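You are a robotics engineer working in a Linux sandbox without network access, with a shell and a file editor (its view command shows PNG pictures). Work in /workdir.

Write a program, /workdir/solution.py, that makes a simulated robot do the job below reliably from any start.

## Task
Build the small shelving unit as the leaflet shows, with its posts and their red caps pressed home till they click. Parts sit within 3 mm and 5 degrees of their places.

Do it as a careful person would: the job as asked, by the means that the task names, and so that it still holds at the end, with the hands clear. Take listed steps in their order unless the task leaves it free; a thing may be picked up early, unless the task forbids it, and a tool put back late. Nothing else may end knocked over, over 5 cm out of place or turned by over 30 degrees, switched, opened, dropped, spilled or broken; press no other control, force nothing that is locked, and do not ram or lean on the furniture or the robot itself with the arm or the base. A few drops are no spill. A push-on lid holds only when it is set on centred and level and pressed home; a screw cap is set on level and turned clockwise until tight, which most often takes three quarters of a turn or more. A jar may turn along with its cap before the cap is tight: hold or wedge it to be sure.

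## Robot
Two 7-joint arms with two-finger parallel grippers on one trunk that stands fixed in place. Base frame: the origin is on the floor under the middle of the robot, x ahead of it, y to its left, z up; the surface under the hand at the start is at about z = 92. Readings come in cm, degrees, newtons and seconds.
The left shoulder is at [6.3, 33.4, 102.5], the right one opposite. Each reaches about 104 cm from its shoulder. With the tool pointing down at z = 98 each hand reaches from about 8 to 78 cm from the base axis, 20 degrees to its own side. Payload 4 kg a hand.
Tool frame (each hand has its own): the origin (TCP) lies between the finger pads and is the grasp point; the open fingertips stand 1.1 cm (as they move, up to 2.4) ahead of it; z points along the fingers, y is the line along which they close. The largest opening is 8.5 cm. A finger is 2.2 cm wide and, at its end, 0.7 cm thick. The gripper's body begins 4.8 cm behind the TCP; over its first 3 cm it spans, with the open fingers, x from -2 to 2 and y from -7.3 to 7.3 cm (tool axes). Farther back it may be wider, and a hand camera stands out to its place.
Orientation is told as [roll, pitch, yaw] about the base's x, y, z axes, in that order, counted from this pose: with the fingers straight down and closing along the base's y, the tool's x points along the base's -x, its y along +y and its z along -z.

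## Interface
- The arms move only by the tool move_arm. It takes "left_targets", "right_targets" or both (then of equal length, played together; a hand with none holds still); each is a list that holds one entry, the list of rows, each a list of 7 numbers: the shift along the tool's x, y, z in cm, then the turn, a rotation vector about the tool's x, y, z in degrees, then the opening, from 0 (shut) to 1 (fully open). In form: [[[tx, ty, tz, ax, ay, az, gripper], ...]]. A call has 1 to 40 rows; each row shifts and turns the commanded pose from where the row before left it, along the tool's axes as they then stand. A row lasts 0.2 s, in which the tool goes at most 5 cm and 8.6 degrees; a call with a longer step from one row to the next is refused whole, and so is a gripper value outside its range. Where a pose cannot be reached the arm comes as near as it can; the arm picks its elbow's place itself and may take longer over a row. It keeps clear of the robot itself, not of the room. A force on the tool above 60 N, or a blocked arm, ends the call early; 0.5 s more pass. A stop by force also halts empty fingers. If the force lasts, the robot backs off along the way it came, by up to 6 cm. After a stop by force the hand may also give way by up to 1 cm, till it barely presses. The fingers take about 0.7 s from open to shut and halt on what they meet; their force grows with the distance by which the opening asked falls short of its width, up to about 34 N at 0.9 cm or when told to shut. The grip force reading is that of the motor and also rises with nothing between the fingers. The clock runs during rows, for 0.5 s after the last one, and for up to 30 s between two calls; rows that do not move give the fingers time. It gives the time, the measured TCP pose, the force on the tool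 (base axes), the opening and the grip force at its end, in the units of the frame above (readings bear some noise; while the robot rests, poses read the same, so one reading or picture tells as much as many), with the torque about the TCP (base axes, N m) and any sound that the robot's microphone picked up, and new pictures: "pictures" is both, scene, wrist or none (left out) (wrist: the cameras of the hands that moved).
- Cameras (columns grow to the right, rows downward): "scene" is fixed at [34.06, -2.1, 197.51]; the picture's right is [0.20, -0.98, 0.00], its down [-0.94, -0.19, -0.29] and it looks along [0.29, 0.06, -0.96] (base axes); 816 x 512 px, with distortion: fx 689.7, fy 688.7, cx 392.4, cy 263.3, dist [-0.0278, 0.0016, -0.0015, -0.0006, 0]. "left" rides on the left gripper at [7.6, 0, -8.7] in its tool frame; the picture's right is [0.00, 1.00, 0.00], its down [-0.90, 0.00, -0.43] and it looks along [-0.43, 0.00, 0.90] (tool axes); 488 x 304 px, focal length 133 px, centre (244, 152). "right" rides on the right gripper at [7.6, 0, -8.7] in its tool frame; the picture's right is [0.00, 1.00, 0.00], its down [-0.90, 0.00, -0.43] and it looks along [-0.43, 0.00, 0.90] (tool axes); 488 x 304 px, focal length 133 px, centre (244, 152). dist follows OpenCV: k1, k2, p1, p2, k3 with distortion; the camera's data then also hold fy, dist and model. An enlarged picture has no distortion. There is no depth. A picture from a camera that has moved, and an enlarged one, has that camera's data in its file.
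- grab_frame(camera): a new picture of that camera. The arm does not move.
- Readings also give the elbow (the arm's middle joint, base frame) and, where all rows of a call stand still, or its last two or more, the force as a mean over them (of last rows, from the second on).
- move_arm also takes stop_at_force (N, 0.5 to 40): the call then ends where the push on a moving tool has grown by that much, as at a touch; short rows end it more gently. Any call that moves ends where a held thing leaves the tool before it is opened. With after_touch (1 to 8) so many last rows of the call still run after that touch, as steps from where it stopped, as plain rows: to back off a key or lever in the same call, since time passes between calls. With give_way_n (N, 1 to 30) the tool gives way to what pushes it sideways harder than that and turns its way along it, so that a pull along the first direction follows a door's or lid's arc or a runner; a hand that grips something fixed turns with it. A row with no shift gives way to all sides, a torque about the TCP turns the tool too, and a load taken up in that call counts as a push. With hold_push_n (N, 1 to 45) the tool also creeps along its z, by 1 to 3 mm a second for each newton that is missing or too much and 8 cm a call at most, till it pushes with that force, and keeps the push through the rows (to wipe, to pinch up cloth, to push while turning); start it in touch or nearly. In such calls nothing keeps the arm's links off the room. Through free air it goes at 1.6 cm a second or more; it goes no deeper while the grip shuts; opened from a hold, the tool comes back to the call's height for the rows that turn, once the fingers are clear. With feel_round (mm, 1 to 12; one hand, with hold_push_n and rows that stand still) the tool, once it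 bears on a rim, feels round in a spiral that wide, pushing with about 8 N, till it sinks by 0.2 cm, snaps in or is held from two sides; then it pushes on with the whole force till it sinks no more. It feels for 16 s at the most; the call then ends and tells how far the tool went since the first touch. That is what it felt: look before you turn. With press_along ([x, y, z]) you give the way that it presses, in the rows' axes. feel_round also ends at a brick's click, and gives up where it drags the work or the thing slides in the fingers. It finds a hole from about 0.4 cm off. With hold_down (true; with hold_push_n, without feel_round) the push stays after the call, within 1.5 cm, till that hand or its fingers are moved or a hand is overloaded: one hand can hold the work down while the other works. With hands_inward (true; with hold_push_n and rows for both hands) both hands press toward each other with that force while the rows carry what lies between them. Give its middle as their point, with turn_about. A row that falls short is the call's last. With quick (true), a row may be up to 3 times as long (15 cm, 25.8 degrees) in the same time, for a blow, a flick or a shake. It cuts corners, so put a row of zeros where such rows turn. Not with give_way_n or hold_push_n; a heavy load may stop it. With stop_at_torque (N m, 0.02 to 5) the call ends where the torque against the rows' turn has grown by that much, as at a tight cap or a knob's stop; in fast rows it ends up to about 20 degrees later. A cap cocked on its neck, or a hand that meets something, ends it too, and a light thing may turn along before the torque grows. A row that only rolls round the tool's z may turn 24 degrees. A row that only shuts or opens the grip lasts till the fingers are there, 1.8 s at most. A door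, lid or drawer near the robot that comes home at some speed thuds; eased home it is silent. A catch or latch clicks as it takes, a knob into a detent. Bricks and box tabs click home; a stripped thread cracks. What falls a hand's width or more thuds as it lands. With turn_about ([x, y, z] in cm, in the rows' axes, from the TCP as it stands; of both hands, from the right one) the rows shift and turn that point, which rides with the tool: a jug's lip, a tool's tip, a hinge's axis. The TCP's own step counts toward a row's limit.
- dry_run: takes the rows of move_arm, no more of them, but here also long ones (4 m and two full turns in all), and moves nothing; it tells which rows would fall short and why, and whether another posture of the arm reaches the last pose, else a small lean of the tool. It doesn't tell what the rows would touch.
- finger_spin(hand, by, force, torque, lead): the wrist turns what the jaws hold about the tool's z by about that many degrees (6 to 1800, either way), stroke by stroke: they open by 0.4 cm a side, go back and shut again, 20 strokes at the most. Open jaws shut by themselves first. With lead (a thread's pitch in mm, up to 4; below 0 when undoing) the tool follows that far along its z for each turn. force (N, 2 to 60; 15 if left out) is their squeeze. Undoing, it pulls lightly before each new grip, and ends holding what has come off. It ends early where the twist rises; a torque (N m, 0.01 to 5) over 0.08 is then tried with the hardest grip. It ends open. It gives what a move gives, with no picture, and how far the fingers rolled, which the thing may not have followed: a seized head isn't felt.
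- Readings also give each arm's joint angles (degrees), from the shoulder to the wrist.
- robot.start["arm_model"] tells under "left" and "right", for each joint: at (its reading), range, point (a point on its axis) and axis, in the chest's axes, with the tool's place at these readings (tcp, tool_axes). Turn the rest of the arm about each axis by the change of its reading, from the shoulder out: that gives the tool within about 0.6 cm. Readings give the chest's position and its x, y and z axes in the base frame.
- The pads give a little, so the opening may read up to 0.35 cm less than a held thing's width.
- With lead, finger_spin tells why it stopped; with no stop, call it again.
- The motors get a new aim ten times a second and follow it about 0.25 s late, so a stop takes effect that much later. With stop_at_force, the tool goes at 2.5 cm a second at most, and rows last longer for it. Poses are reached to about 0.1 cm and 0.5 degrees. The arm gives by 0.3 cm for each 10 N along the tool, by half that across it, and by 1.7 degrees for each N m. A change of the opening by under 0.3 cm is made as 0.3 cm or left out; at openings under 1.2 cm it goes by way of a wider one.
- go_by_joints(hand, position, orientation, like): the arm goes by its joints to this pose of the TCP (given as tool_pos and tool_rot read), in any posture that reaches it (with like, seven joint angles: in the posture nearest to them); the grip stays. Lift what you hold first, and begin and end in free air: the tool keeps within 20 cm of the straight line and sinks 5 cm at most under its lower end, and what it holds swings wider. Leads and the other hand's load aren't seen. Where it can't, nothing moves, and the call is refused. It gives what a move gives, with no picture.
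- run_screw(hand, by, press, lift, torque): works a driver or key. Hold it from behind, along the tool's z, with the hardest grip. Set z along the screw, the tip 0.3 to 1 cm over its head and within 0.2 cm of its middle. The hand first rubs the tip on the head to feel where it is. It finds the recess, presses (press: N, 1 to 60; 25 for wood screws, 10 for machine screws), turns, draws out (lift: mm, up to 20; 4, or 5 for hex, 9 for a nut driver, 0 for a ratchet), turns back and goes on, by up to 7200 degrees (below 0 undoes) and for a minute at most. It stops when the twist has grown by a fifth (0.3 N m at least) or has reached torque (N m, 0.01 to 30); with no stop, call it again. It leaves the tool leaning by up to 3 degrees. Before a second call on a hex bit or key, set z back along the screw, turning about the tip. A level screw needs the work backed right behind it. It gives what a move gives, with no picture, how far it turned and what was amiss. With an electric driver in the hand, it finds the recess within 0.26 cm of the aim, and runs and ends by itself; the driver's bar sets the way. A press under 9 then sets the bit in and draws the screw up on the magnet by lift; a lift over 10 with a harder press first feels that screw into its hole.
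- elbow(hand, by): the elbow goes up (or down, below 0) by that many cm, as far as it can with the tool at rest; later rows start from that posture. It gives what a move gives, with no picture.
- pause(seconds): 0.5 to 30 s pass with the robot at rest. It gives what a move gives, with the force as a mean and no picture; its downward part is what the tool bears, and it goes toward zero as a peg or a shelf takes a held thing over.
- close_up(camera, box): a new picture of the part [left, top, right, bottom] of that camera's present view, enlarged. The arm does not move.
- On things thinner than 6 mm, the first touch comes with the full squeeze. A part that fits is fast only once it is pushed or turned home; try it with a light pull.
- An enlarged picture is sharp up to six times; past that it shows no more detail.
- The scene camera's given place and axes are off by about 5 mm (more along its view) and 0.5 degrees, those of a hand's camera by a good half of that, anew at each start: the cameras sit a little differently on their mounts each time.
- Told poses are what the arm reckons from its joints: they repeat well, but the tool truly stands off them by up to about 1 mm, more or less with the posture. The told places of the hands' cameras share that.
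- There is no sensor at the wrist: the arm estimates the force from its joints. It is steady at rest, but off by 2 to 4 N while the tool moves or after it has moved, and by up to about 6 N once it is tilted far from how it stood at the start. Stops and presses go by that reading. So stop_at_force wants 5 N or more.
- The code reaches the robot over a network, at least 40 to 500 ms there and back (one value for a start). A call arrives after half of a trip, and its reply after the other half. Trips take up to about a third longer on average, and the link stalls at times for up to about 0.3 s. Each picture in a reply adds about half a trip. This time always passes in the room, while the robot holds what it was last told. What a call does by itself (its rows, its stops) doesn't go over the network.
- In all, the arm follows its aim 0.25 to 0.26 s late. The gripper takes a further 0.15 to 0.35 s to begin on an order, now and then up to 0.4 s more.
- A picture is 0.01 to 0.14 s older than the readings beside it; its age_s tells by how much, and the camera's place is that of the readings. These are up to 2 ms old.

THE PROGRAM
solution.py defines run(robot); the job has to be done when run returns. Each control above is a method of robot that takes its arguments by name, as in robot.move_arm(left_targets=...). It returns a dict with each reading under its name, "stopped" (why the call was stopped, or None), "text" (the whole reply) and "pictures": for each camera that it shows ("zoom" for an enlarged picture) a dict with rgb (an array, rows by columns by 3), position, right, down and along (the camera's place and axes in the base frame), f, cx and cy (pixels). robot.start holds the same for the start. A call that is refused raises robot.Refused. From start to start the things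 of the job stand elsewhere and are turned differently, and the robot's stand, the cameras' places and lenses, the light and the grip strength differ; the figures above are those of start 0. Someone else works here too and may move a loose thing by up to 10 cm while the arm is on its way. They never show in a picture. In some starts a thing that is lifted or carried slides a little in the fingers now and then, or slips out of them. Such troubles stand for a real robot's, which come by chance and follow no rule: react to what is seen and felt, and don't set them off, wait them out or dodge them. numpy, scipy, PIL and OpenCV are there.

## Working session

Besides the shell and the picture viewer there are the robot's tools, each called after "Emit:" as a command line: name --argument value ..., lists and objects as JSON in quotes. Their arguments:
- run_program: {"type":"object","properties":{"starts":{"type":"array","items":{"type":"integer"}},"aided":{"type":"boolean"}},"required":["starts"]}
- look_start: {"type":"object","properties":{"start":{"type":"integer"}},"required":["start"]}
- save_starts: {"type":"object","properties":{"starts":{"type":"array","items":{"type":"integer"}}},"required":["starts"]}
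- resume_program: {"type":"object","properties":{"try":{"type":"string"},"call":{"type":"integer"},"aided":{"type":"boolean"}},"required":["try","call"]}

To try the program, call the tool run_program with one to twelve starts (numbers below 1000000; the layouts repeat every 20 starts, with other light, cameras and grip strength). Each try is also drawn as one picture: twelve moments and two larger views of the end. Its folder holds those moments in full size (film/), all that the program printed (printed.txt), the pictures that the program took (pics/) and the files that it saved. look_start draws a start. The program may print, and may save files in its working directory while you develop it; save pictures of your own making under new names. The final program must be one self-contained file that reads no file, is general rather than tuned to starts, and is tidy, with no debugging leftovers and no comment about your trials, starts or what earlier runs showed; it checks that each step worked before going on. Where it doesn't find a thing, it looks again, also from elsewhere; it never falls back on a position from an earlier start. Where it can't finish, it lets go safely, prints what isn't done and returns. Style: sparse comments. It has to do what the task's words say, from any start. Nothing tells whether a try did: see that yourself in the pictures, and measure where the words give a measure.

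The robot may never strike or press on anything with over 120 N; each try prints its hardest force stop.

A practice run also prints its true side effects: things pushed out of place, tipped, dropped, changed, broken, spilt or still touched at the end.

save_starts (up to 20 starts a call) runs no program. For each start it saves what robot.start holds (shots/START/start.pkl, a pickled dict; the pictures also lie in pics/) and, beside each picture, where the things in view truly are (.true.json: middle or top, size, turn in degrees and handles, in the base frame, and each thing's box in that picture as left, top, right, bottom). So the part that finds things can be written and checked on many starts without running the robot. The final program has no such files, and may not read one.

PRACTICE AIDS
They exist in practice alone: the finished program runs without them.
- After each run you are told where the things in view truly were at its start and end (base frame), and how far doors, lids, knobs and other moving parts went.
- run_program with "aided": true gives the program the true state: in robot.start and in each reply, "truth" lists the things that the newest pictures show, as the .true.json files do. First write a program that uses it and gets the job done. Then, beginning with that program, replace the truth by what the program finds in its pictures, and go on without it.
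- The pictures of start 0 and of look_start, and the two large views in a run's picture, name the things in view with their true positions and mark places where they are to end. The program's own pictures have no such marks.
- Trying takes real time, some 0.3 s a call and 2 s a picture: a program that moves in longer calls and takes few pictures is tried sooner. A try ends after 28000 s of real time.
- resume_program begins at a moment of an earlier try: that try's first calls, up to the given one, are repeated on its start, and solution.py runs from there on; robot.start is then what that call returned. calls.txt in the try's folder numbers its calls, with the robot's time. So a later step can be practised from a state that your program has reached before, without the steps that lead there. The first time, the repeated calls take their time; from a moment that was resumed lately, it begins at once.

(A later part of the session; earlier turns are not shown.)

Emit:
run_program --starts '[1021,1022,1025,1027,1028]'

```text
start 1021: the program ran to its end; ended at 1061 s after 504 calls; force stops 0; side effects: none; picture: runs/029_start1021/film.png
truly, at the start (base frame, cm): short spacer middle [59.5, -11.0, 95.4], turned -90.0 degrees; short spacer middle [59.5, -17.2, 95.4], turned -90.0 degrees; short spacer middle [59.5, -23.4, 95.4], turned -90.0 degrees; short spacer middle [59.5, -29.6, 95.4], turned -90.0 degrees; basket shelf middle [63.0, 28.1, 94.3], turned 0.0 degrees; long spacer middle [66.5, -11.0, 96.4], turned -90.0 degrees; long spacer middle [66.5, -17.2, 96.4], turned -90.0 degrees; long spacer middle [66.5, -23.4, 96.4], turned -90.0 degrees; long spacer middle [66.5, -29.6, 96.4], turned -90.0 degrees; basket shelf middle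 [63.0, 43.1, 94.3], turned 0.0 degrees; steel post middle [73.5, -11.0, 102.7], turned -90.0 degrees; steel post middle [73.5, -17.2, 102.7], turned -90.0 degrees; steel post middle [73.5, -23.4, 102.7], turned -90.0 degrees; steel post middle [73.5, -29.6, 102.7], turned -90.0 degrees; post cap middle [53.0, -11.0, 94.1], turned -90.0 degrees; post cap middle [53.0, -17.2, 94.1], turned -90.0 degrees
truly, at the end (base frame, cm): short spacer middle [66.9, -1.0, 98.4], turned -21.0 degrees; short spacer middle [57.0, 17.0, 98.4], turned -59.0 degrees; short spacer middle [57.0, -1.0, 98.4], turned -52.0 degrees; basket shelf middle [62.0, 8.1, 101.8], turned -90.0 degrees; long spacer middle [67.0, 17.0, 106.1], turned -8.0 degrees; long spacer middle [67.0, -1.0, 106.1], turned 9.0 degrees; long spacer middle [57.0, 17.0, 106.1], turned -40.0 degrees; long spacer middle [57.0, -1.0, 106.1], turned -49.0 degrees; basket shelf middle [62.0, 8.0, 110.5], turned -90.0 degrees; steel post middle [67.0, 17.0, 103.5], turned -60.0 degrees; steel post middle [67.0, -1.0, 103.5], turned -80.0 degrees; steel post middle [57.0, 17.0, 103.5], turned -50.0 degrees; post cap middle [67.0, 17.0, 112.7], turned -60.0 degrees; post cap middle [67.0, -1.0, 112.7], turned -120.0 degrees; post cap middle [57.0, 17.0, 112.7], turned -110.0 degrees; post cap middle [57.0, -1.0, 112.7], turned -20.0 degrees
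The shelving unit is built.

start 1022: the program ran to its end; ended at 1224 s after 501 calls; force stops 0; side effects: none; picture: runs/029_start1022/film.png
truly, at the start (base frame, cm): short spacer middle [59.5, -11.0, 95.4], turned -90.0 degrees; short spacer middle [59.5, -17.2, 95.4], turned -90.0 degrees; short spacer middle [59.5, -23.4, 95.4], turned -90.0 degrees; short spacer middle [59.5, -29.6, 95.4], turned -90.0 degrees; basket shelf middle [63.0, 28.1, 94.3], turned 0.0 degrees; long spacer middle [66.5, -11.0, 96.4], turned -90.0 degrees; long spacer middle [66.5, -17.2, 96.4], turned -90.0 degrees; long spacer middle [66.5, -23.4, 96.4], turned -90.0 degrees; long spacer middle [66.5, -29.6, 96.4], turned -90.0 degrees; basket shelf middle [63.0, 43.1, 94.3], turned 0.0 degrees; steel post middle [73.5, -11.0, 102.7], turned -90.0 degrees; steel post middle [73.5, -17.2, 102.7], turned -90.0 degrees; steel post middle [73.5, -23.4, 102.7], turned -90.0 degrees; steel post middle [73.5, -29.6, 102.7], turned -90.0 degrees; post cap middle [53.0, -11.0, 94.1], turned -90.0 degrees; post cap middle [53.0, -17.2, 94.1], turned -90.0 degrees
truly, at the end (base frame, cm): short spacer middle [67.0, -1.0, 98.4], turned -20.0 degrees; short spacer middle [56.9, 17.0, 98.4], turned -59.0 degrees; short spacer middle [57.0, -1.1, 98.4], turned -51.0 degrees; basket shelf middle [61.9, 8.0, 101.8], turned -90.0 degrees; long spacer middle [67.0, -1.0, 106.1], turned 10.0 degrees; long spacer middle [57.0, 17.0, 106.1], turned -40.0 degrees; long spacer middle [57.0, -1.0, 106.1], turned -49.0 degrees; basket shelf middle [62.0, 8.0, 110.5], turned -90.0 degrees; steel post middle [67.0, -1.0, 103.5], turned -80.0 degrees; post cap middle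 [66.9, 17.0, 112.7], turned -60.0 degrees; post cap middle [67.0, -1.0, 112.7], turned -120.0 degrees; post cap middle [56.9, 17.0, 112.7], turned -100.0 degrees; post cap middle [57.0, -1.0, 112.7], turned -99.0 degrees; raisin box middle [29.7, -53.8, 98.7], turned 0.0 degrees; can of soup middle [42.8, -54.0, 97.5], turned -70.0 degrees; mug middle [33.6, 54.3, 95.8], turned 168.0 degrees
The shelving unit is built.

start 1025: the program ran to its end; ended at 1228 s after 539 calls; force stops 0; side effects: none; picture: runs/029_start1025/film.png
truly, at the start (base frame, cm): short spacer middle [59.5, -11.0, 95.4], turned -90.0 degrees; short spacer middle [59.5, -17.2, 95.4], turned -90.0 degrees; short spacer middle [59.5, -23.4, 95.4], turned -90.0 degrees; short spacer middle [59.5, -29.6, 95.4], turned -90.0 degrees; basket shelf middle [63.0, 28.1, 94.3], turned 0.0 degrees; long spacer middle [66.5, -11.0, 96.4], turned -90.0 degrees; long spacer middle [66.5, -17.2, 96.4], turned -90.0 degrees; long spacer middle [66.5, -23.4, 96.4], turned -90.0 degrees; long spacer middle [66.5, -29.6, 96.4], turned -90.0 degrees; basket shelf middle [63.0, 43.1, 94.3], turned 0.0 degrees; steel post middle [73.5, -11.0, 102.7], turned -90.0 degrees; steel post middle [73.5, -17.2, 102.7], turned -90.0 degrees; steel post middle [73.5, -23.4, 102.7], turned -90.0 degrees; steel post middle [73.5, -29.6, 102.7], turned -90.0 degrees; post cap middle [53.0, -11.0, 94.1], turned -90.0 degrees; post cap middle [53.0, -17.2, 94.1], turned -90.0 degrees
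truly, at the end (base frame, cm): short spacer middle [67.0, -1.0, 98.4], turned -19.0 degrees; short spacer middle [57.0, 17.0, 98.4], turned -58.0 degrees; short spacer middle [57.0, -1.0, 98.4], turned -52.0 degrees; basket shelf middle [61.9, 7.9, 101.8], turned -90.0 degrees; long spacer middle [67.0, -1.0, 106.1], turned 9.0 degrees; long spacer middle [57.0, 17.0, 106.1], turned -40.0 degrees; long spacer middle [57.0, -1.0, 106.1], turned -48.0 degrees; basket shelf middle [62.1, 8.0, 110.5], turned -90.0 degrees; steel post middle [67.0, 17.0, 103.5], turned -60.0 degrees; steel post middle [67.0, -1.0, 103.5], turned -80.0 degrees; post cap middle [67.0, 17.0, 112.7], turned -60.0 degrees; post cap middle [67.0, -1.0, 112.7], turned -120.0 degrees; post cap middle [57.0, 17.0, 112.7], turned -109.0 degrees; post cap middle [57.0, -1.0, 112.7], turned -21.0 degrees; raisin box middle [29.7, -53.8, 98.7], turned 0.0 degrees; can of soup middle [42.8, -54.0, 97.5], turned -70.0 degrees
Looking round again: the shelf is not where it was.
The shelving unit is built.

start 1027: the program ran to its end; ended at 1217 s after 544 calls; force stops 0; side effects: none; picture: runs/029_start1027/film.png
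truly, at the start (base frame, cm): short spacer middle [59.5, -11.0, 95.4], turned -90.0 degrees; short spacer middle [59.5, -17.2, 95.4], turned -90.0 degrees; short spacer middle [59.5, -23.4, 95.4], turned -90.0 degrees; short spacer middle [59.5, -29.6, 95.4], turned -90.0 degrees; basket shelf middle [63.0, 28.1, 94.3], turned 0.0 degrees; long spacer middle [66.5, -11.0, 96.4], turned -90.0 degrees; long spacer middle [66.5, -17.2, 96.4], turned -90.0 degrees; long spacer middle [66.5, -23.4, 96.4], turned -90.0 degrees; long spacer middle [66.5, -29.6, 96.4], turned -90.0 degrees; basket shelf middle [63.0, 43.1, 94.3], turned 0.0 degrees; steel post middle [73.5, -11.0, 102.7], turned -90.0 degrees; steel post middle [73.5, -17.2, 102.7], turned -90.0 degrees; steel post middle [73.5, -23.4, 102.7], turned -90.0 degrees; steel post middle [73.5, -29.6, 102.7], turned -90.0 degrees; post cap middle [53.0, -11.0, 94.1], turned -90.0 degrees; post cap middle [53.0, -17.2, 94.1], turned -90.0 degrees
truly, at the end (base frame, cm): short spacer middle [66.9, -1.0, 98.4], turned -19.0 degrees; short spacer middle [57.0, 17.1, 98.4], turned -60.0 degrees; short spacer middle [57.0, -1.0, 98.4], turned -61.0 degrees; basket shelf middle [62.1, 8.0, 101.8], turned -90.0 degrees; long spacer middle [67.0, -1.0, 106.1], turned 9.0 degrees; long spacer middle [57.0, 17.0, 106.1], turned -38.0 degrees; long spacer middle [57.0, -1.0, 106.1], turned -48.0 degrees; basket shelf middle [62.0, 8.0, 110.5], turned -90.0 degrees; steel post middle [67.0, -1.0, 103.5], turned -80.0 degrees; post cap middle [67.0, 17.0, 112.7], turned -60.0 degrees; post cap middle [67.0, -1.0, 112.7], turned -120.0 degrees; post cap middle [57.0, 17.0, 112.7], turned -110.0 degrees; post cap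 middle [57.0, -1.0, 112.7], turned -20.0 degrees; raisin box middle [29.7, -53.8, 98.7], turned 0.0 degrees; can of soup middle [42.8, -54.0, 97.5], turned -70.0 degrees; mug middle [33.6, 54.3, 95.8], turned 168.0 degrees
Looking round again: the shelf is not where it was.
The shelving unit is built.

start 1028: the program ran to its end; ended at 1138 s after 503 calls; force stops 0; side effects: none; picture: runs/029_start1028/film.png
truly, at the start (base frame, cm): short spacer middle [59.5, -11.0, 95.4], turned -90.0 degrees; short spacer middle [59.5, -17.2, 95.4], turned -90.0 degrees; short spacer middle [59.5, -23.4, 95.4], turned -90.0 degrees; short spacer middle [59.5, -29.6, 95.4], turned -90.0 degrees; basket shelf middle [63.0, 28.1, 94.3], turned 0.0 degrees; long spacer middle [66.5, -11.0, 96.4], turned -90.0 degrees; long spacer middle [66.5, -17.2, 96.4], turned -90.0 degrees; long spacer middle [66.5, -23.4, 96.4], turned -90.0 degrees; long spacer middle [66.5, -29.6, 96.4], turned -90.0 degrees; basket shelf middle [63.0, 43.1, 94.3], turned 0.0 degrees; steel post middle [73.5, -11.0, 102.7], turned -90.0 degrees; steel post middle [73.5, -17.2, 102.7], turned -90.0 degrees; steel post middle [73.5, -23.4, 102.7], turned -90.0 degrees; steel post middle [73.5, -29.6, 102.7], turned -90.0 degrees; post cap middle [53.0, -11.0, 94.1], turned -90.0 degrees; post cap middle [53.0, -17.2, 94.1], turned -90.0 degrees
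truly, at the end (base frame, cm): short spacer middle [67.0, 17.0, 98.4], turned -149.0 degrees; short spacer middle [67.0, -1.0, 98.4], turned -20.0 degrees; short spacer middle [57.0, 16.9, 98.4], turned -59.0 degrees; short spacer middle [57.0, -1.1, 98.4], turned -52.0 degrees; basket shelf middle [61.9, 7.9, 101.8], turned -90.0 degrees; long spacer middle [66.9, 17.0, 106.1], turned -10.0 degrees; long spacer middle [67.0, -1.0, 106.1], turned 9.0 degrees; long spacer middle [56.9, 17.0, 106.1], turned -39.0 degrees; long spacer middle [57.0, -1.0, 106.1], turned -50.0 degrees; basket shelf middle [62.0, 7.9, 110.5], turned -90.0 degrees; steel post middle [67.0, 17.0, 103.5], turned -60.0 degrees; steel post middle [67.0, -1.0, 103.5], turned -80.0 degrees; post cap middle [67.0, 17.0, 112.7], turned -61.0 degrees; post cap middle [67.0, -1.0, 112.7], turned -120.0 degrees; post cap middle [57.0, 17.0, 112.7], turned -109.0 degrees; post cap middle [57.0, -1.0, 112.7], turned -20.0 degrees
The shelving unit is built.
```

```bash
awk '{m=0;s=0; for(i=2;i<=NF;i++){s+=$i; if($i>m)m=$i} if(m>M)M=m; if(s>S)S=s} END{print "max one",M,"max sum",S}' /workdir/dev/mem.log; pkill -f memwatch.sh; cd /workdir/runs; ls 029_start1021/film; timeout 60 python3 - <<'E'
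from PIL import Image
names=['028_start1000','028_start1003','028_start1006','028_start1009','029_start1021','029_start1022','029_start1025','029_start1027','029_start1028']
W=Image.new('RGB',(1920,1200))
for i,n in enumerate(names):
    im=Image.open(f'/workdir/runs/{n}/film.png').convert('RGB')
    W.paste(im.crop((0,600,640,1000)),((i%3)*640,(i//3)*400))
W.save('/workdir/dev/ends_final.png')
E
```

```text
max one 787 max sum 2462
00_0s.png
01_29s.png
02_100s.png
03_142s.png
04_188s.png
05_263s.png
06_327s.png
07_459s.png
08_572s.png
09_711s.png
10_980s.png
11_1061s.png
```

View /workdir/dev/ends_final.png

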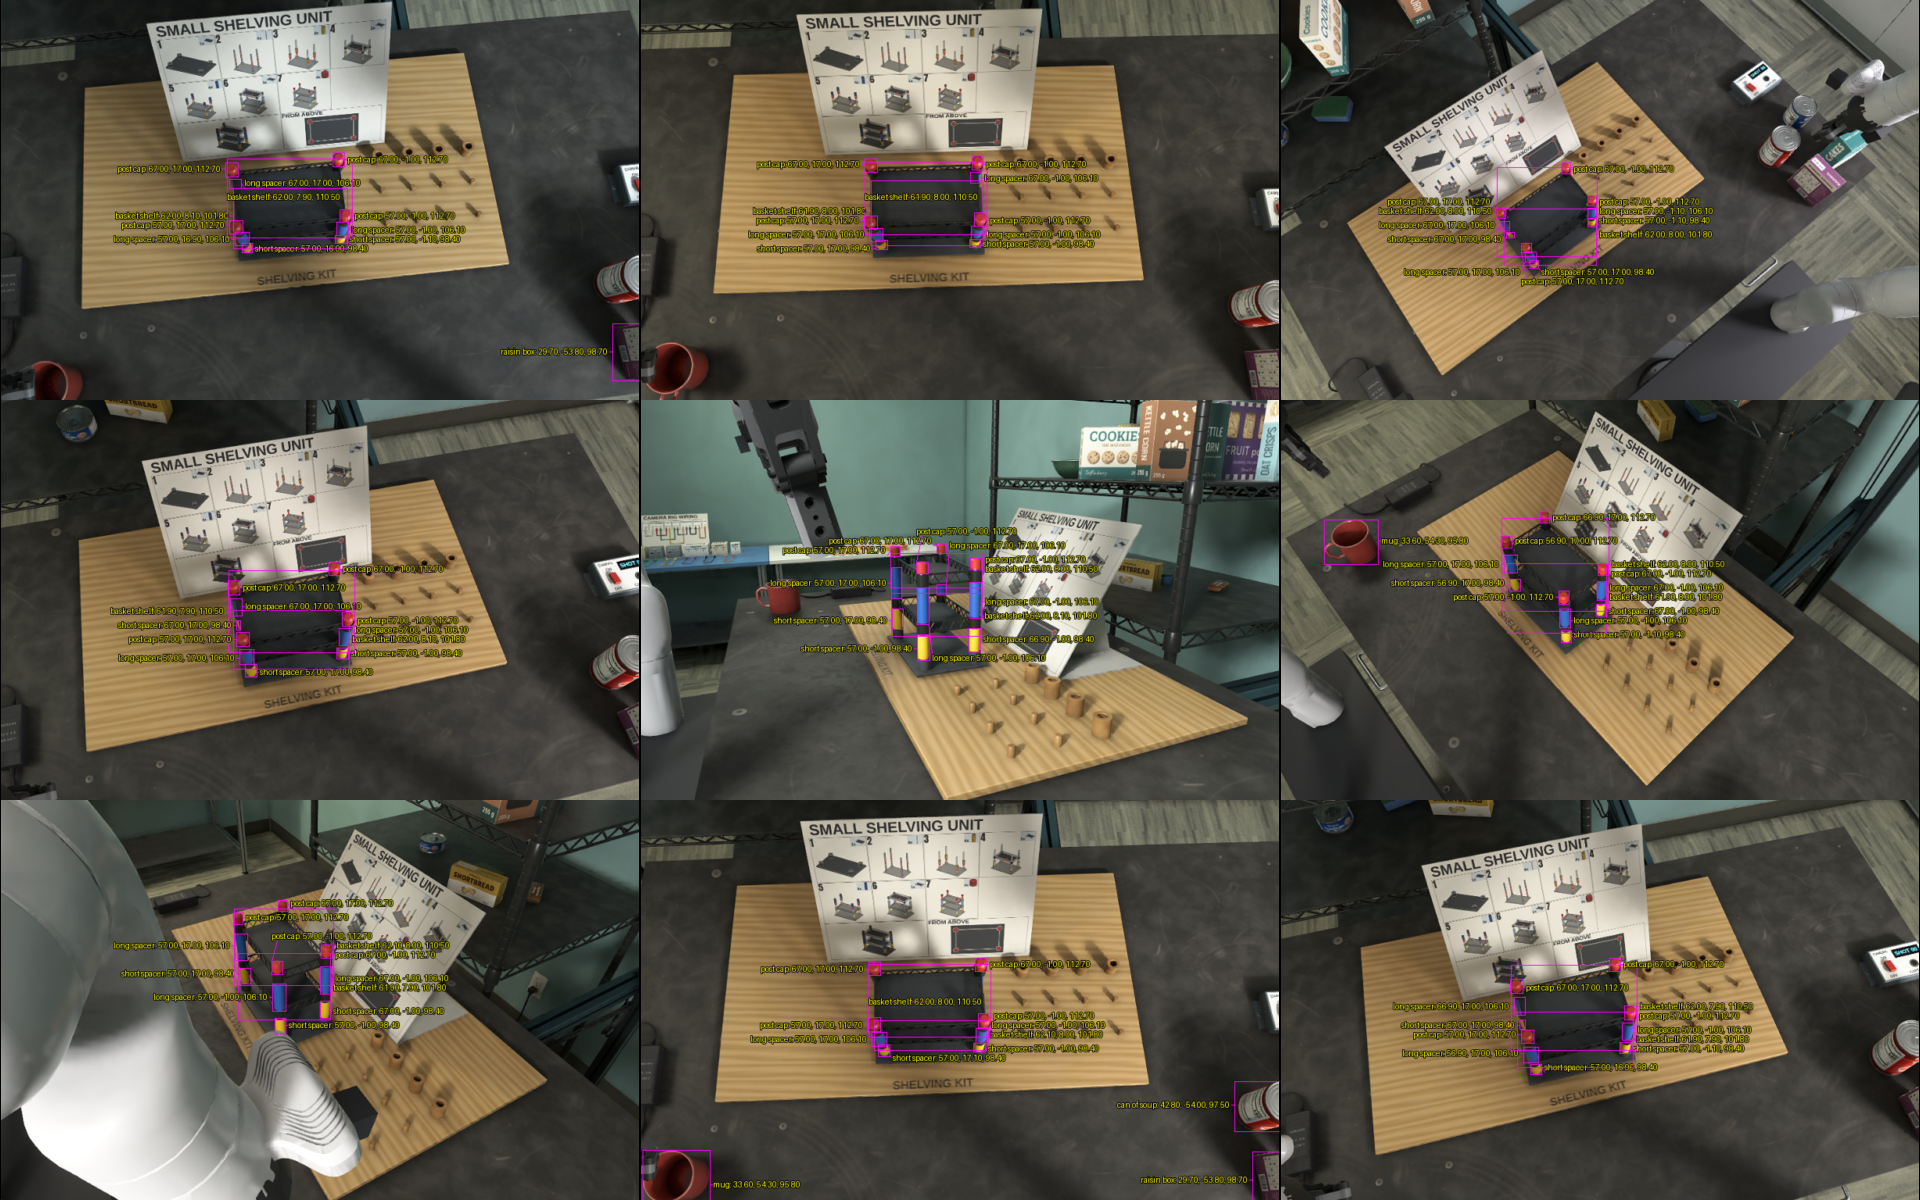

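Emit:
run_program --starts '[1001,1002,1005,1007,1008]'

```text
start 1001: the program ran to its end; ended at 1130 s after 561 calls; force stops 0; side effects: none; picture: runs/030_start1001/film.png
truly, at the start (base frame, cm): short spacer middle [59.5, -11.0, 95.4], turned -90.0 degrees; short spacer middle [59.5, -17.2, 95.4], turned -90.0 degrees; short spacer middle [59.5, -23.4, 95.4], turned -90.0 degrees; short spacer middle [59.5, -29.6, 95.4], turned -90.0 degrees; basket shelf middle [63.0, 28.1, 94.3], turned 0.0 degrees; long spacer middle [66.5, -11.0, 96.4], turned -90.0 degrees; long spacer middle [66.5, -17.2, 96.4], turned -90.0 degrees; long spacer middle [66.5, -23.4, 96.4], turned -90.0 degrees; long spacer middle [66.5, -29.6, 96.4], turned -90.0 degrees; basket shelf middle [63.0, 43.1, 94.3], turned 0.0 degrees; steel post middle [73.5, -11.0, 102.7], turned -90.0 degrees; steel post middle [73.5, -17.2, 102.7], turned -90.0 degrees; steel post middle [73.5, -23.4, 102.7], turned -90.0 degrees; steel post middle [73.5, -29.6, 102.7], turned -90.0 degrees; post cap middle [53.0, -11.0, 94.1], turned -90.0 degrees; post cap middle [53.0, -17.2, 94.1], turned -90.0 degrees
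truly, at the end (base frame, cm): short spacer middle [67.0, -1.0, 98.4], turned -18.0 degrees; short spacer middle [57.0, 16.9, 98.4], turned -59.0 degrees; short spacer middle [57.0, -1.0, 98.4], turned -50.0 degrees; basket shelf middle [62.0, 8.1, 101.8], turned -90.0 degrees; long spacer middle [67.0, -1.0, 106.1], turned 10.0 degrees; long spacer middle [57.0, 17.0, 106.1], turned -40.0 degrees; long spacer middle [57.0, -1.0, 106.1], turned -49.0 degrees; basket shelf middle [62.1, 8.0, 110.5], turned -90.0 degrees; steel post middle [67.0, 17.0, 103.5], turned -59.0 degrees; steel post middle [67.0, -1.0, 103.5], turned -80.0 degrees; post cap middle [67.0, 17.0, 112.7], turned -60.0 degrees; post cap middle [67.0, -1.0, 112.7], turned -120.0 degrees; post cap middle [57.0, 17.0, 112.7], turned -101.0 degrees; post cap middle [57.0, -1.0, 112.7], turned -100.0 degrees; raisin box middle [29.7, -53.8, 98.7], turned 0.0 degrees; can of soup middle [42.8, -54.0, 97.5], turned -70.0 degrees
Looking round again: the shelf slipped from the fingers.
The shelving unit is built.

start 1002: the program ran to its end; ended at 1074 s after 537 calls; force stops 0; side effects: none; picture: runs/030_start1002/film.png
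truly, at the start (base frame, cm): short spacer middle [59.5, -11.0, 95.4], turned -90.0 degrees; short spacer middle [59.5, -17.2, 95.4], turned -90.0 degrees; short spacer middle [59.5, -23.4, 95.4], turned -90.0 degrees; short spacer middle [59.5, -29.6, 95.4], turned -90.0 degrees; basket shelf middle [63.0, 28.1, 94.3], turned 0.0 degrees; long spacer middle [66.5, -11.0, 96.4], turned -90.0 degrees; long spacer middle [66.5, -17.2, 96.4], turned -90.0 degrees; long spacer middle [66.5, -23.4, 96.4], turned -90.0 degrees; long spacer middle [66.5, -29.6, 96.4], turned -90.0 degrees; basket shelf middle [63.0, 43.1, 94.3], turned 0.0 degrees; steel post middle [73.5, -11.0, 102.7], turned -90.0 degrees; steel post middle [73.5, -17.2, 102.7], turned -90.0 degrees; steel post middle [73.5, -23.4, 102.7], turned -90.0 degrees; steel post middle [73.5, -29.6, 102.7], turned -90.0 degrees; post cap middle [53.0, -11.0, 94.1], turned -90.0 degrees; post cap middle [53.0, -17.2, 94.1], turned -90.0 degrees
truly, at the end (base frame, cm): short spacer middle [67.0, -1.0, 98.4], turned -19.0 degrees; short spacer middle [57.0, 17.0, 98.4], turned -59.0 degrees; short spacer middle [57.0, -1.0, 98.4], turned -49.0 degrees; basket shelf middle [62.0, 8.0, 101.8], turned -90.0 degrees; long spacer middle [67.0, 17.0, 106.1], turned -10.0 degrees; long spacer middle [67.1, -1.0, 106.1], turned 9.0 degrees; long spacer middle [57.0, 17.0, 106.1], turned -39.0 degrees; long spacer middle [57.1, -1.0, 106.1], turned -49.0 degrees; basket shelf middle [62.1, 8.0, 110.5], turned -90.0 degrees; steel post middle [67.0, 17.0, 103.5], turned -60.0 degrees; steel post middle [67.0, -1.0, 103.5], turned -80.0 degrees; steel post middle [57.0, 17.0, 103.5], turned -50.0 degrees; post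 cap middle [67.0, 17.0, 112.7], turned -60.0 degrees; post cap middle [67.0, -1.0, 112.7], turned -120.0 degrees; post cap middle [57.0, 17.0, 112.7], turned -110.0 degrees; post cap middle [57.0, -1.0, 112.7], turned -21.0 degrees
The shelving unit is built.

start 1005: the program ran to its end; ended at 952 s after 502 calls; force stops 0; side effects: none; picture: runs/030_start1005/film.png
truly, at the start (base frame, cm): short spacer middle [59.5, -11.0, 95.4], turned -90.0 degrees; short spacer middle [59.5, -17.2, 95.4], turned -90.0 degrees; short spacer middle [59.5, -23.4, 95.4], turned -90.0 degrees; short spacer middle [59.5, -29.6, 95.4], turned -90.0 degrees; basket shelf middle [63.0, 28.1, 94.3], turned 0.0 degrees; long spacer middle [66.5, -11.0, 96.4], turned -90.0 degrees; long spacer middle [66.5, -17.2, 96.4], turned -90.0 degrees; long spacer middle [66.5, -23.4, 96.4], turned -90.0 degrees; long spacer middle [66.5, -29.6, 96.4], turned -90.0 degrees; basket shelf middle [63.0, 43.1, 94.3], turned 0.0 degrees; steel post middle [73.5, -11.0, 102.7], turned -90.0 degrees; steel post middle [73.5, -17.2, 102.7], turned -90.0 degrees; steel post middle [73.5, -23.4, 102.7], turned -90.0 degrees; steel post middle [73.5, -29.6, 102.7], turned -90.0 degrees; post cap middle [53.0, -11.0, 94.1], turned -90.0 degrees; post cap middle [53.0, -17.2, 94.1], turned -90.0 degrees
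truly, at the end (base frame, cm): short spacer middle [67.0, -1.1, 98.4], turned -17.0 degrees; short spacer middle [57.0, 17.0, 98.4], turned -55.0 degrees; short spacer middle [57.0, -1.0, 98.4], turned -49.0 degrees; basket shelf middle [62.0, 7.9, 101.8], turned -90.0 degrees; long spacer middle [67.0, 17.0, 106.1], turned -8.0 degrees; long spacer middle [67.0, -1.0, 106.1], turned 9.0 degrees; long spacer middle [57.0, 16.9, 106.1], turned -40.0 degrees; long spacer middle [57.0, -1.0, 106.1], turned -49.0 degrees; basket shelf middle [62.0, 7.9, 110.5], turned -90.0 degrees; steel post middle [67.0, 17.0, 103.5], turned -58.0 degrees; steel post middle [67.0, -1.0, 103.5], turned -79.0 degrees; steel post middle [57.0, 17.0, 103.5], turned -50.0 degrees; post cap middle [67.0, 17.0, 112.7], turned -60.0 degrees; post cap middle [67.0, -1.0, 112.7], turned -120.0 degrees; post cap middle [57.0, 17.0, 112.7], turned -100.0 degrees; post cap middle [57.0, -1.0, 112.7], turned -99.0 degrees
The shelving unit is built.

start 1007: the program ran to its end; ended at 984 s after 504 calls; force stops 0; side effects: none; picture: runs/030_start1007/film.png
truly, at the start (base frame, cm): short spacer middle [59.5, -11.0, 95.4], turned -90.0 degrees; short spacer middle [59.5, -17.2, 95.4], turned -90.0 degrees; short spacer middle [59.5, -23.4, 95.4], turned -90.0 degrees; short spacer middle [59.5, -29.6, 95.4], turned -90.0 degrees; basket shelf middle [63.0, 28.1, 94.3], turned 0.0 degrees; long spacer middle [66.5, -11.0, 96.4], turned -90.0 degrees; long spacer middle [66.5, -17.2, 96.4], turned -90.0 degrees; long spacer middle [66.5, -23.4, 96.4], turned -90.0 degrees; long spacer middle [66.5, -29.6, 96.4], turned -90.0 degrees; basket shelf middle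 [63.0, 43.1, 94.3], turned 0.0 degrees; steel post middle [73.5, -11.0, 102.7], turned -90.0 degrees; steel post middle [73.5, -17.2, 102.7], turned -90.0 degrees; steel post middle [73.5, -23.4, 102.7], turned -90.0 degrees; steel post middle [73.5, -29.6, 102.7], turned -90.0 degrees; post cap middle [53.0, -11.0, 94.1], turned -90.0 degrees; post cap middle [53.0, -17.2, 94.1], turned -90.0 degrees
truly, at the end (base frame, cm): short spacer middle [67.0, -1.0, 98.4], turned -21.0 degrees; short spacer middle [57.0, 17.0, 98.4], turned -60.0 degrees; short spacer middle [57.0, -1.0, 98.4], turned -51.0 degrees; basket shelf middle [62.0, 7.9, 101.8], turned -90.0 degrees; long spacer middle [67.0, -1.0, 106.1], turned 10.0 degrees; long spacer middle [57.0, 17.0, 106.1], turned -40.0 degrees; long spacer middle [57.0, -1.0, 106.1], turned -49.0 degrees; basket shelf middle [62.0, 8.0, 110.5], turned -90.0 degrees; steel post middle [67.0, 17.0, 103.5], turned -59.0 degrees; post cap middle [67.0, 17.0, 112.7], turned -60.0 degrees; post cap middle [67.0, -1.0, 112.7], turned -120.0 degrees; post cap middle [57.0, 17.0, 112.7], turned -109.0 degrees; post cap middle [57.0, -1.0, 112.7], turned -20.0 degrees; raisin box middle [29.7, -53.8, 98.7], turned 0.0 degrees; can of soup middle [42.8, -54.0, 97.5], turned -70.0 degrees; mug middle [33.6, 54.3, 95.8], turned 168.0 degrees
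The shelving unit is built.

start 1008: the program ran to its end; ended at 1202 s after 601 calls; force stops 0; side effects: none; picture: runs/030_start1008/film.png
truly, at the start (base frame, cm): short spacer middle [59.5, -11.0, 95.4], turned -90.0 degrees; short spacer middle [59.5, -17.2, 95.4], turned -90.0 degrees; short spacer middle [59.5, -23.4, 95.4], turned -90.0 degrees; short spacer middle [59.5, -29.6, 95.4], turned -90.0 degrees; basket shelf middle [63.0, 28.1, 94.3], turned 0.0 degrees; long spacer middle [66.5, -11.0, 96.4], turned -90.0 degrees; long spacer middle [66.5, -17.2, 96.4], turned -90.0 degrees; long spacer middle [66.5, -23.4, 96.4], turned -90.0 degrees; long spacer middle [66.5, -29.6, 96.4], turned -90.0 degrees; basket shelf middle [63.0, 43.1, 94.3], turned 0.0 degrees; steel post middle [73.5, -11.0, 102.7], turned -90.0 degrees; steel post middle [73.5, -17.2, 102.7], turned -90.0 degrees; steel post middle [73.5, -23.4, 102.7], turned -90.0 degrees; steel post middle [73.5, -29.6, 102.7], turned -90.0 degrees; post cap middle [53.0, -11.0, 94.1], turned -90.0 degrees; post cap middle [53.0, -17.2, 94.1], turned -90.0 degrees
truly, at the end (base frame, cm): short spacer middle [67.0, -1.0, 98.4], turned -11.0 degrees; short spacer middle [57.0, 17.0, 98.4], turned -59.0 degrees; short spacer middle [57.0, -1.1, 98.4], turned -50.0 degrees; basket shelf middle [61.9, 8.0, 101.8], turned 90.0 degrees; long spacer middle [67.0, -1.0, 106.1], turned -1.0 degrees; long spacer middle [57.0, 17.0, 106.1], turned -39.0 degrees; long spacer middle [57.1, -1.0, 106.1], turned -49.0 degrees; basket shelf middle [62.0, 7.9, 110.5], turned -90.0 degrees; steel post middle [67.0, 17.0, 103.5], turned -56.0 degrees; steel post middle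 [67.0, -1.0, 103.5], turned -80.0 degrees; post cap middle [67.0, 17.0, 112.7], turned -60.0 degrees; post cap middle [67.0, -1.0, 112.7], turned -120.0 degrees; post cap middle [57.0, 17.0, 112.7], turned -110.0 degrees; post cap middle [57.0, -1.0, 112.7], turned -20.0 degrees; raisin box middle [29.7, -53.8, 98.7], turned 0.0 degrees; can of soup middle [42.8, -54.0, 97.5], turned -70.0 degrees
Looking round again: the shelf is not where it was.
Looking round again: the long spacer slipped from the fingers.
The shelving unit is built.
```

```bash
cd /workdir/runs; timeout 60 python3 - <<'E'
from PIL import Image
names=['030_start1001','030_start1002','030_start1005','030_start1007','030_start1008']
W=Image.new('RGB',(1920,800))
for i,n in enumerate(names):
    im=Image.open(f'/workdir/runs/{n}/film.png').convert('RGB')
    W.paste(im.crop((0,600,640,1000)),((i%3)*640,(i//3)*400))
W.paste(im.crop((640,600,1280,1000)),(1280,400))
W.save('/workdir/dev/ends_final2.png')
E
ls 030_start1008/pics | tail -12; ls 030_start1008/film; ls /workdir/dev/*.png | head -60 | xargs -n1 basename | tr '\n' ' '; grep -n -i -E "shelf" /workdir/solution.py | head -40
```

```text
622_zoom.json
622_zoom.png
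630_zoom.json
630_zoom.png
633_zoom.json
633_zoom.png
641_zoom.json
641_zoom.png
648_zoom.json
648_zoom.png
649_zoom.json
649_zoom.png
00_0s.png
01_41s.png
02_96s.png
03_162s.png
04_205s.png
05_296s.png
06_367s.png
07_513s.png
08_648s.png
09_899s.png
10_1056s.png
11_1202s.png
ends_final.png ends_final2.png 1:"""Builds the small shelving unit: posts, short spacers, shelf, long spacers, shelf, caps.
29:SLEEVE_RADIUS, SHELF_HEIGHT, SHELF_FLOOR, RAIL_RADIUS = 1.08, 2.2, 0.3, 0.2
161:        return ROUND[self.kind][1] if self.kind in ROUND else SHELF_HEIGHT if self.kind == "shelf" else SOCKET_TOP
205:            boxes, radius = [((0, 0, 0), (2 * x, 2 * y, SHELF_FLOOR))], SLEEVE_RADIUS
207:                boxes += [((0, side * y, 0), (2 * x, wall, SHELF_HEIGHT)), ((side * x, 0, 0), (wall, 2 * y, SHELF_HEIGHT))]
641:    # A shelf is darker than the board, but on the table only its bores are.
642:    wire, bore = ("any", ("any", "any", "dark")) if kind == "shelf on table" else ("dark", ("any",))
646:        rail = pose(a + UP * (SHELF_HEIGHT - RAIL_RADIUS), np.array([UP, np.cross(way, UP), way]).T)
648:                  (wire, tube(eye - a, SLEEVE_RADIUS, SHELF_HEIGHT, 1) + a)]
649:        lines += [(feature, rim(eye, BORE, SHELF_HEIGHT, CHAMFER) + a) for feature in bore]
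837:KIT = {"shelf": 2, "long spacer": 4, "short spacer": 4, "cap": 4, "post": 4}
839:SURE = {"base": 0.45, "stack": 0.2, "leaflet": 0.2, "shelf": 0.3, "holder": 0.24, "post": 0.22,
841:SURE_NEARBY = {"shelf": 0.34, "post": 0.38, "short spacer": 0.36, "long spacer": 0.36, "cap": 0.42}
861:    if part.kind == "shelf":
869:    level = part.kind == "shelf" or abs(part.axis[2]) > 0.97
896:        plates = [part.solids()[0] for part in self.parts if part.kind in ("base", "shelf") and part.upright]
958:        if kind == "shelf":
984:        kind = "shelf on table" if part.kind == "shelf" and self.board.distance(corners).max() > 0 else part.kind
1046:        views = [view.without([part for part in self.loose + self.built if part.kind == kind != "shelf"]) for view in views]
1050:        if kind == "shelf":
1082:        if part.kind == "shelf":
1083:            return Part("shelf", pose([x, y, top], turn("z", np.degrees(np.arctan2(part.frame[1, 0], part.frame[0, 0])))))
1090:        if kind == "shelf":
1104:STEPS = (("post", 0.8), ("short spacer", 3.0), ("shelf", 7.5), ("long spacer", 9.7), ("shelf", 16.2), ("cap", 18.6))
1122:                "cap": (0.3, 0.05, 0.3, 0, 0, 0), "shelf": (0.5, 0.15, 0.6, 2, 3, 1)}
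1148:    if kind == "shelf":
1201:    if part.kind == "shelf":
1350:        distance, count = 30 if guess.kind == "shelf" else 26, 5 if guess.kind == "post" else 3
1472:                    if part.kind == "shelf" and not part.upright:
1494:            views = pictures_of(arm, part, 1.5, part.kind == "shelf")
1615:                for kind, level in STEPS for corner in ([np.zeros(3)] if kind == "shelf" else corners)]
```

View /workdir/dev/ends_final2.png

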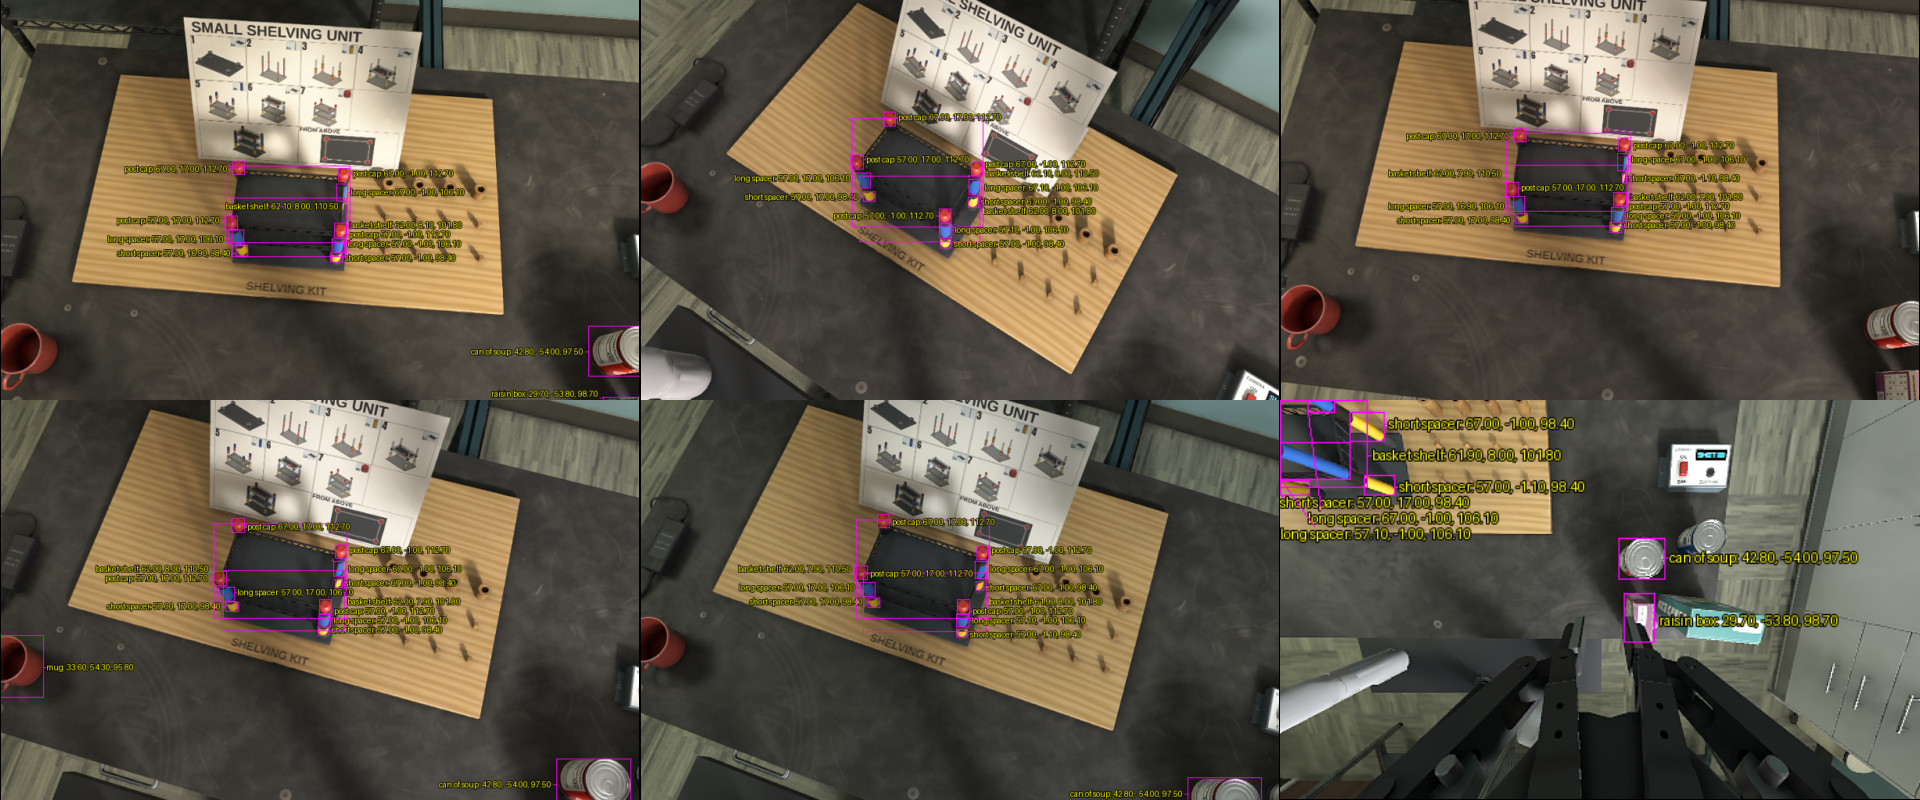

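```bash
cd /workdir/runs; ls 030_start1008/pics/*.png | head -16 | xargs -n1 basename | tr '\n' ' '; timeout 60 python3 - <<'E'
from PIL import Image
import glob
fs=sorted(glob.glob('/workdir/runs/030_start1008/pics/*_zoom.png'))[:12]
W=Image.new('RGB',(1920,1200))
for i,f in enumerate(fs):
    im=Image.open(f).convert('RGB'); im.thumbnail((480,400))
    W.paste(im,((i%4)*480,(i//4)*400))
W.save('/workdir/dev/first_views.png')
E
md5sum /workdir/solution.py /workdir/dev/final_v1.py 030_start1008/solution.py; grep -n -E "open\(|np\.load|pickle|truth|imwrite|\.save\(" /workdir/solution.py
```

```text
000_left.png 000_right.png 000_scene.png 006_zoom.png 008_zoom.png 011_zoom.png 014_zoom.png 016_zoom.png 020_zoom.png 022_zoom.png 025_zoom.png 028_zoom.png 030_zoom.png 033_zoom.png 036_zoom.png 041_zoom.png e1554151b5cd5bfdf14c62d21840be06  /workdir/solution.py
e1554151b5cd5bfdf14c62d21840be06  /workdir/dev/final_v1.py
e1554151b5cd5bfdf14c62d21840be06  030_start1008/solution.py
```

View /workdir/dev/first_views.png

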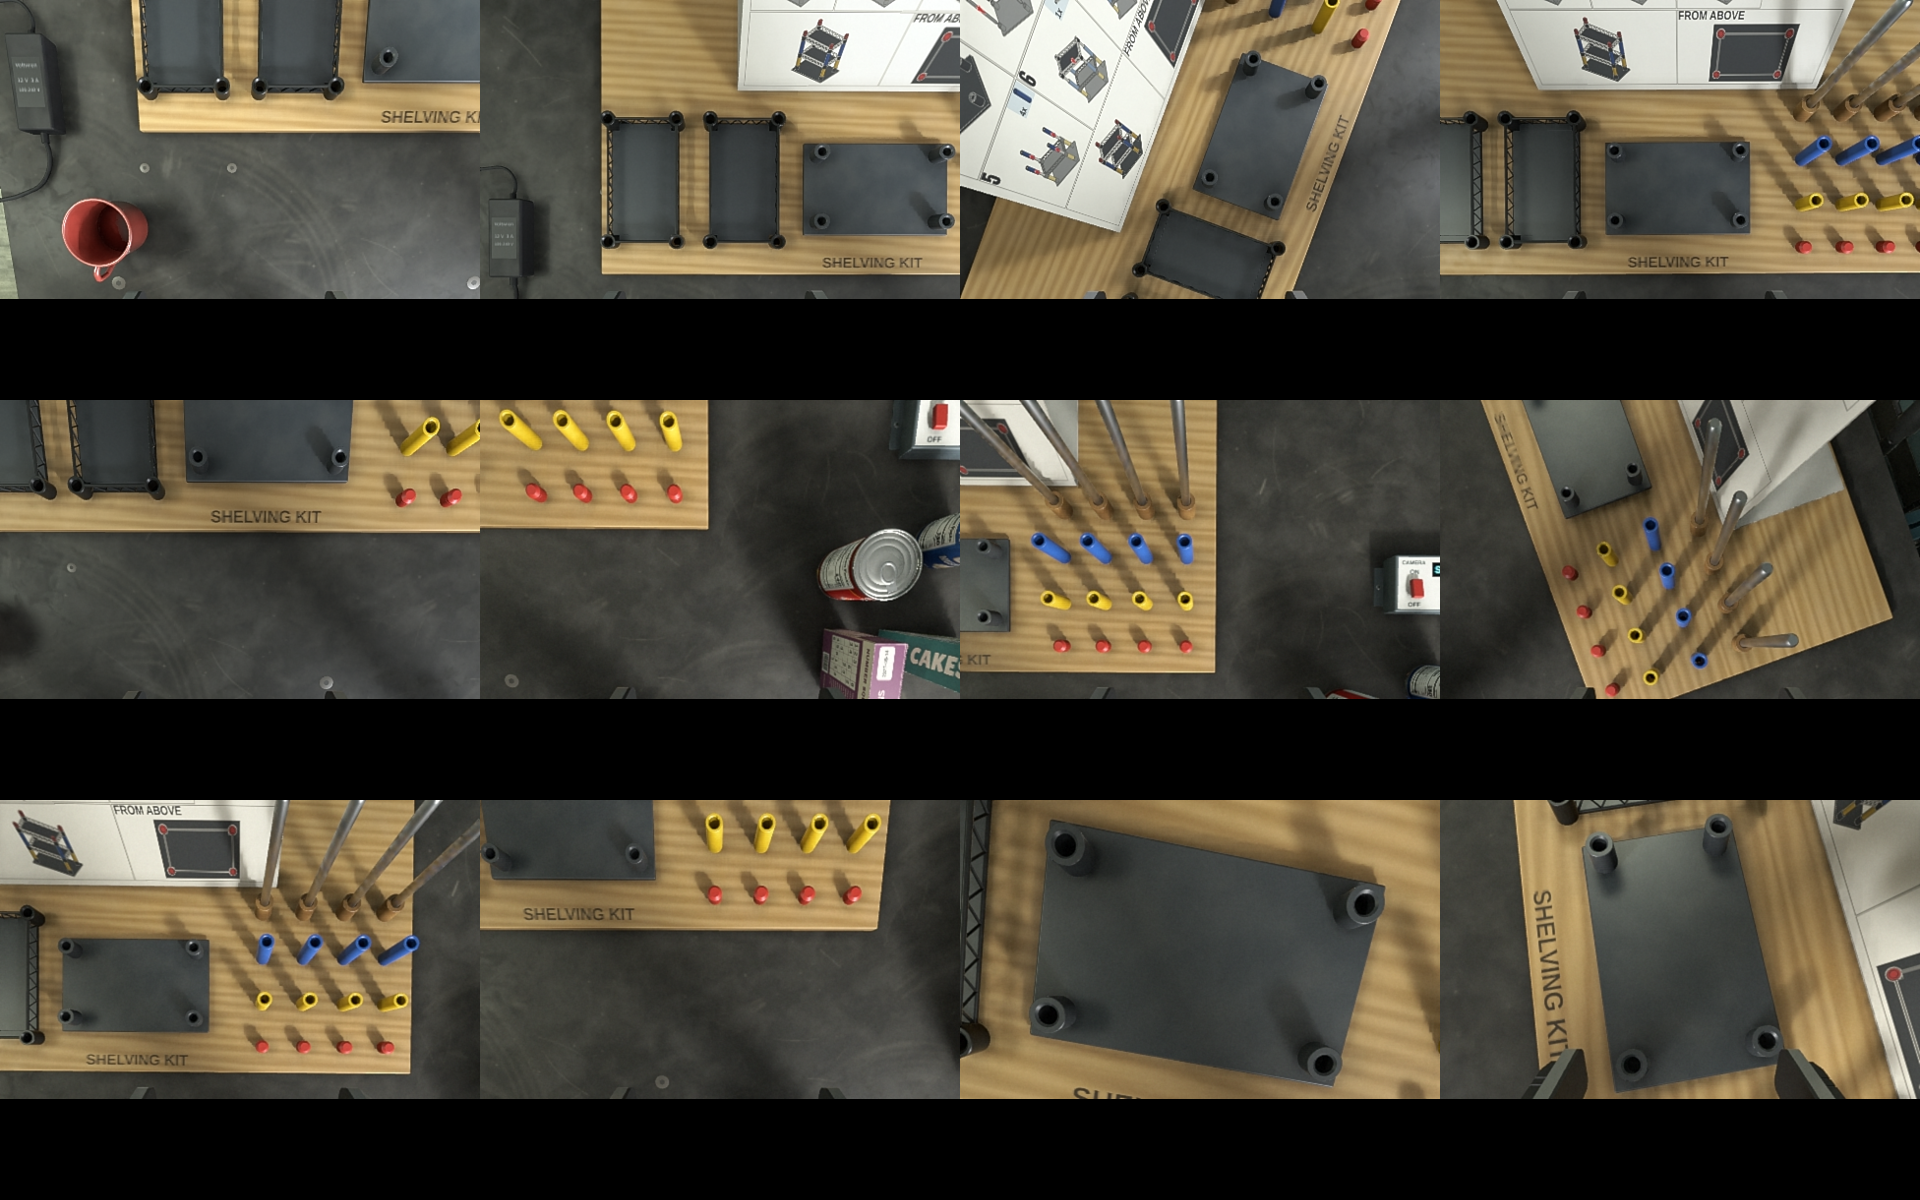

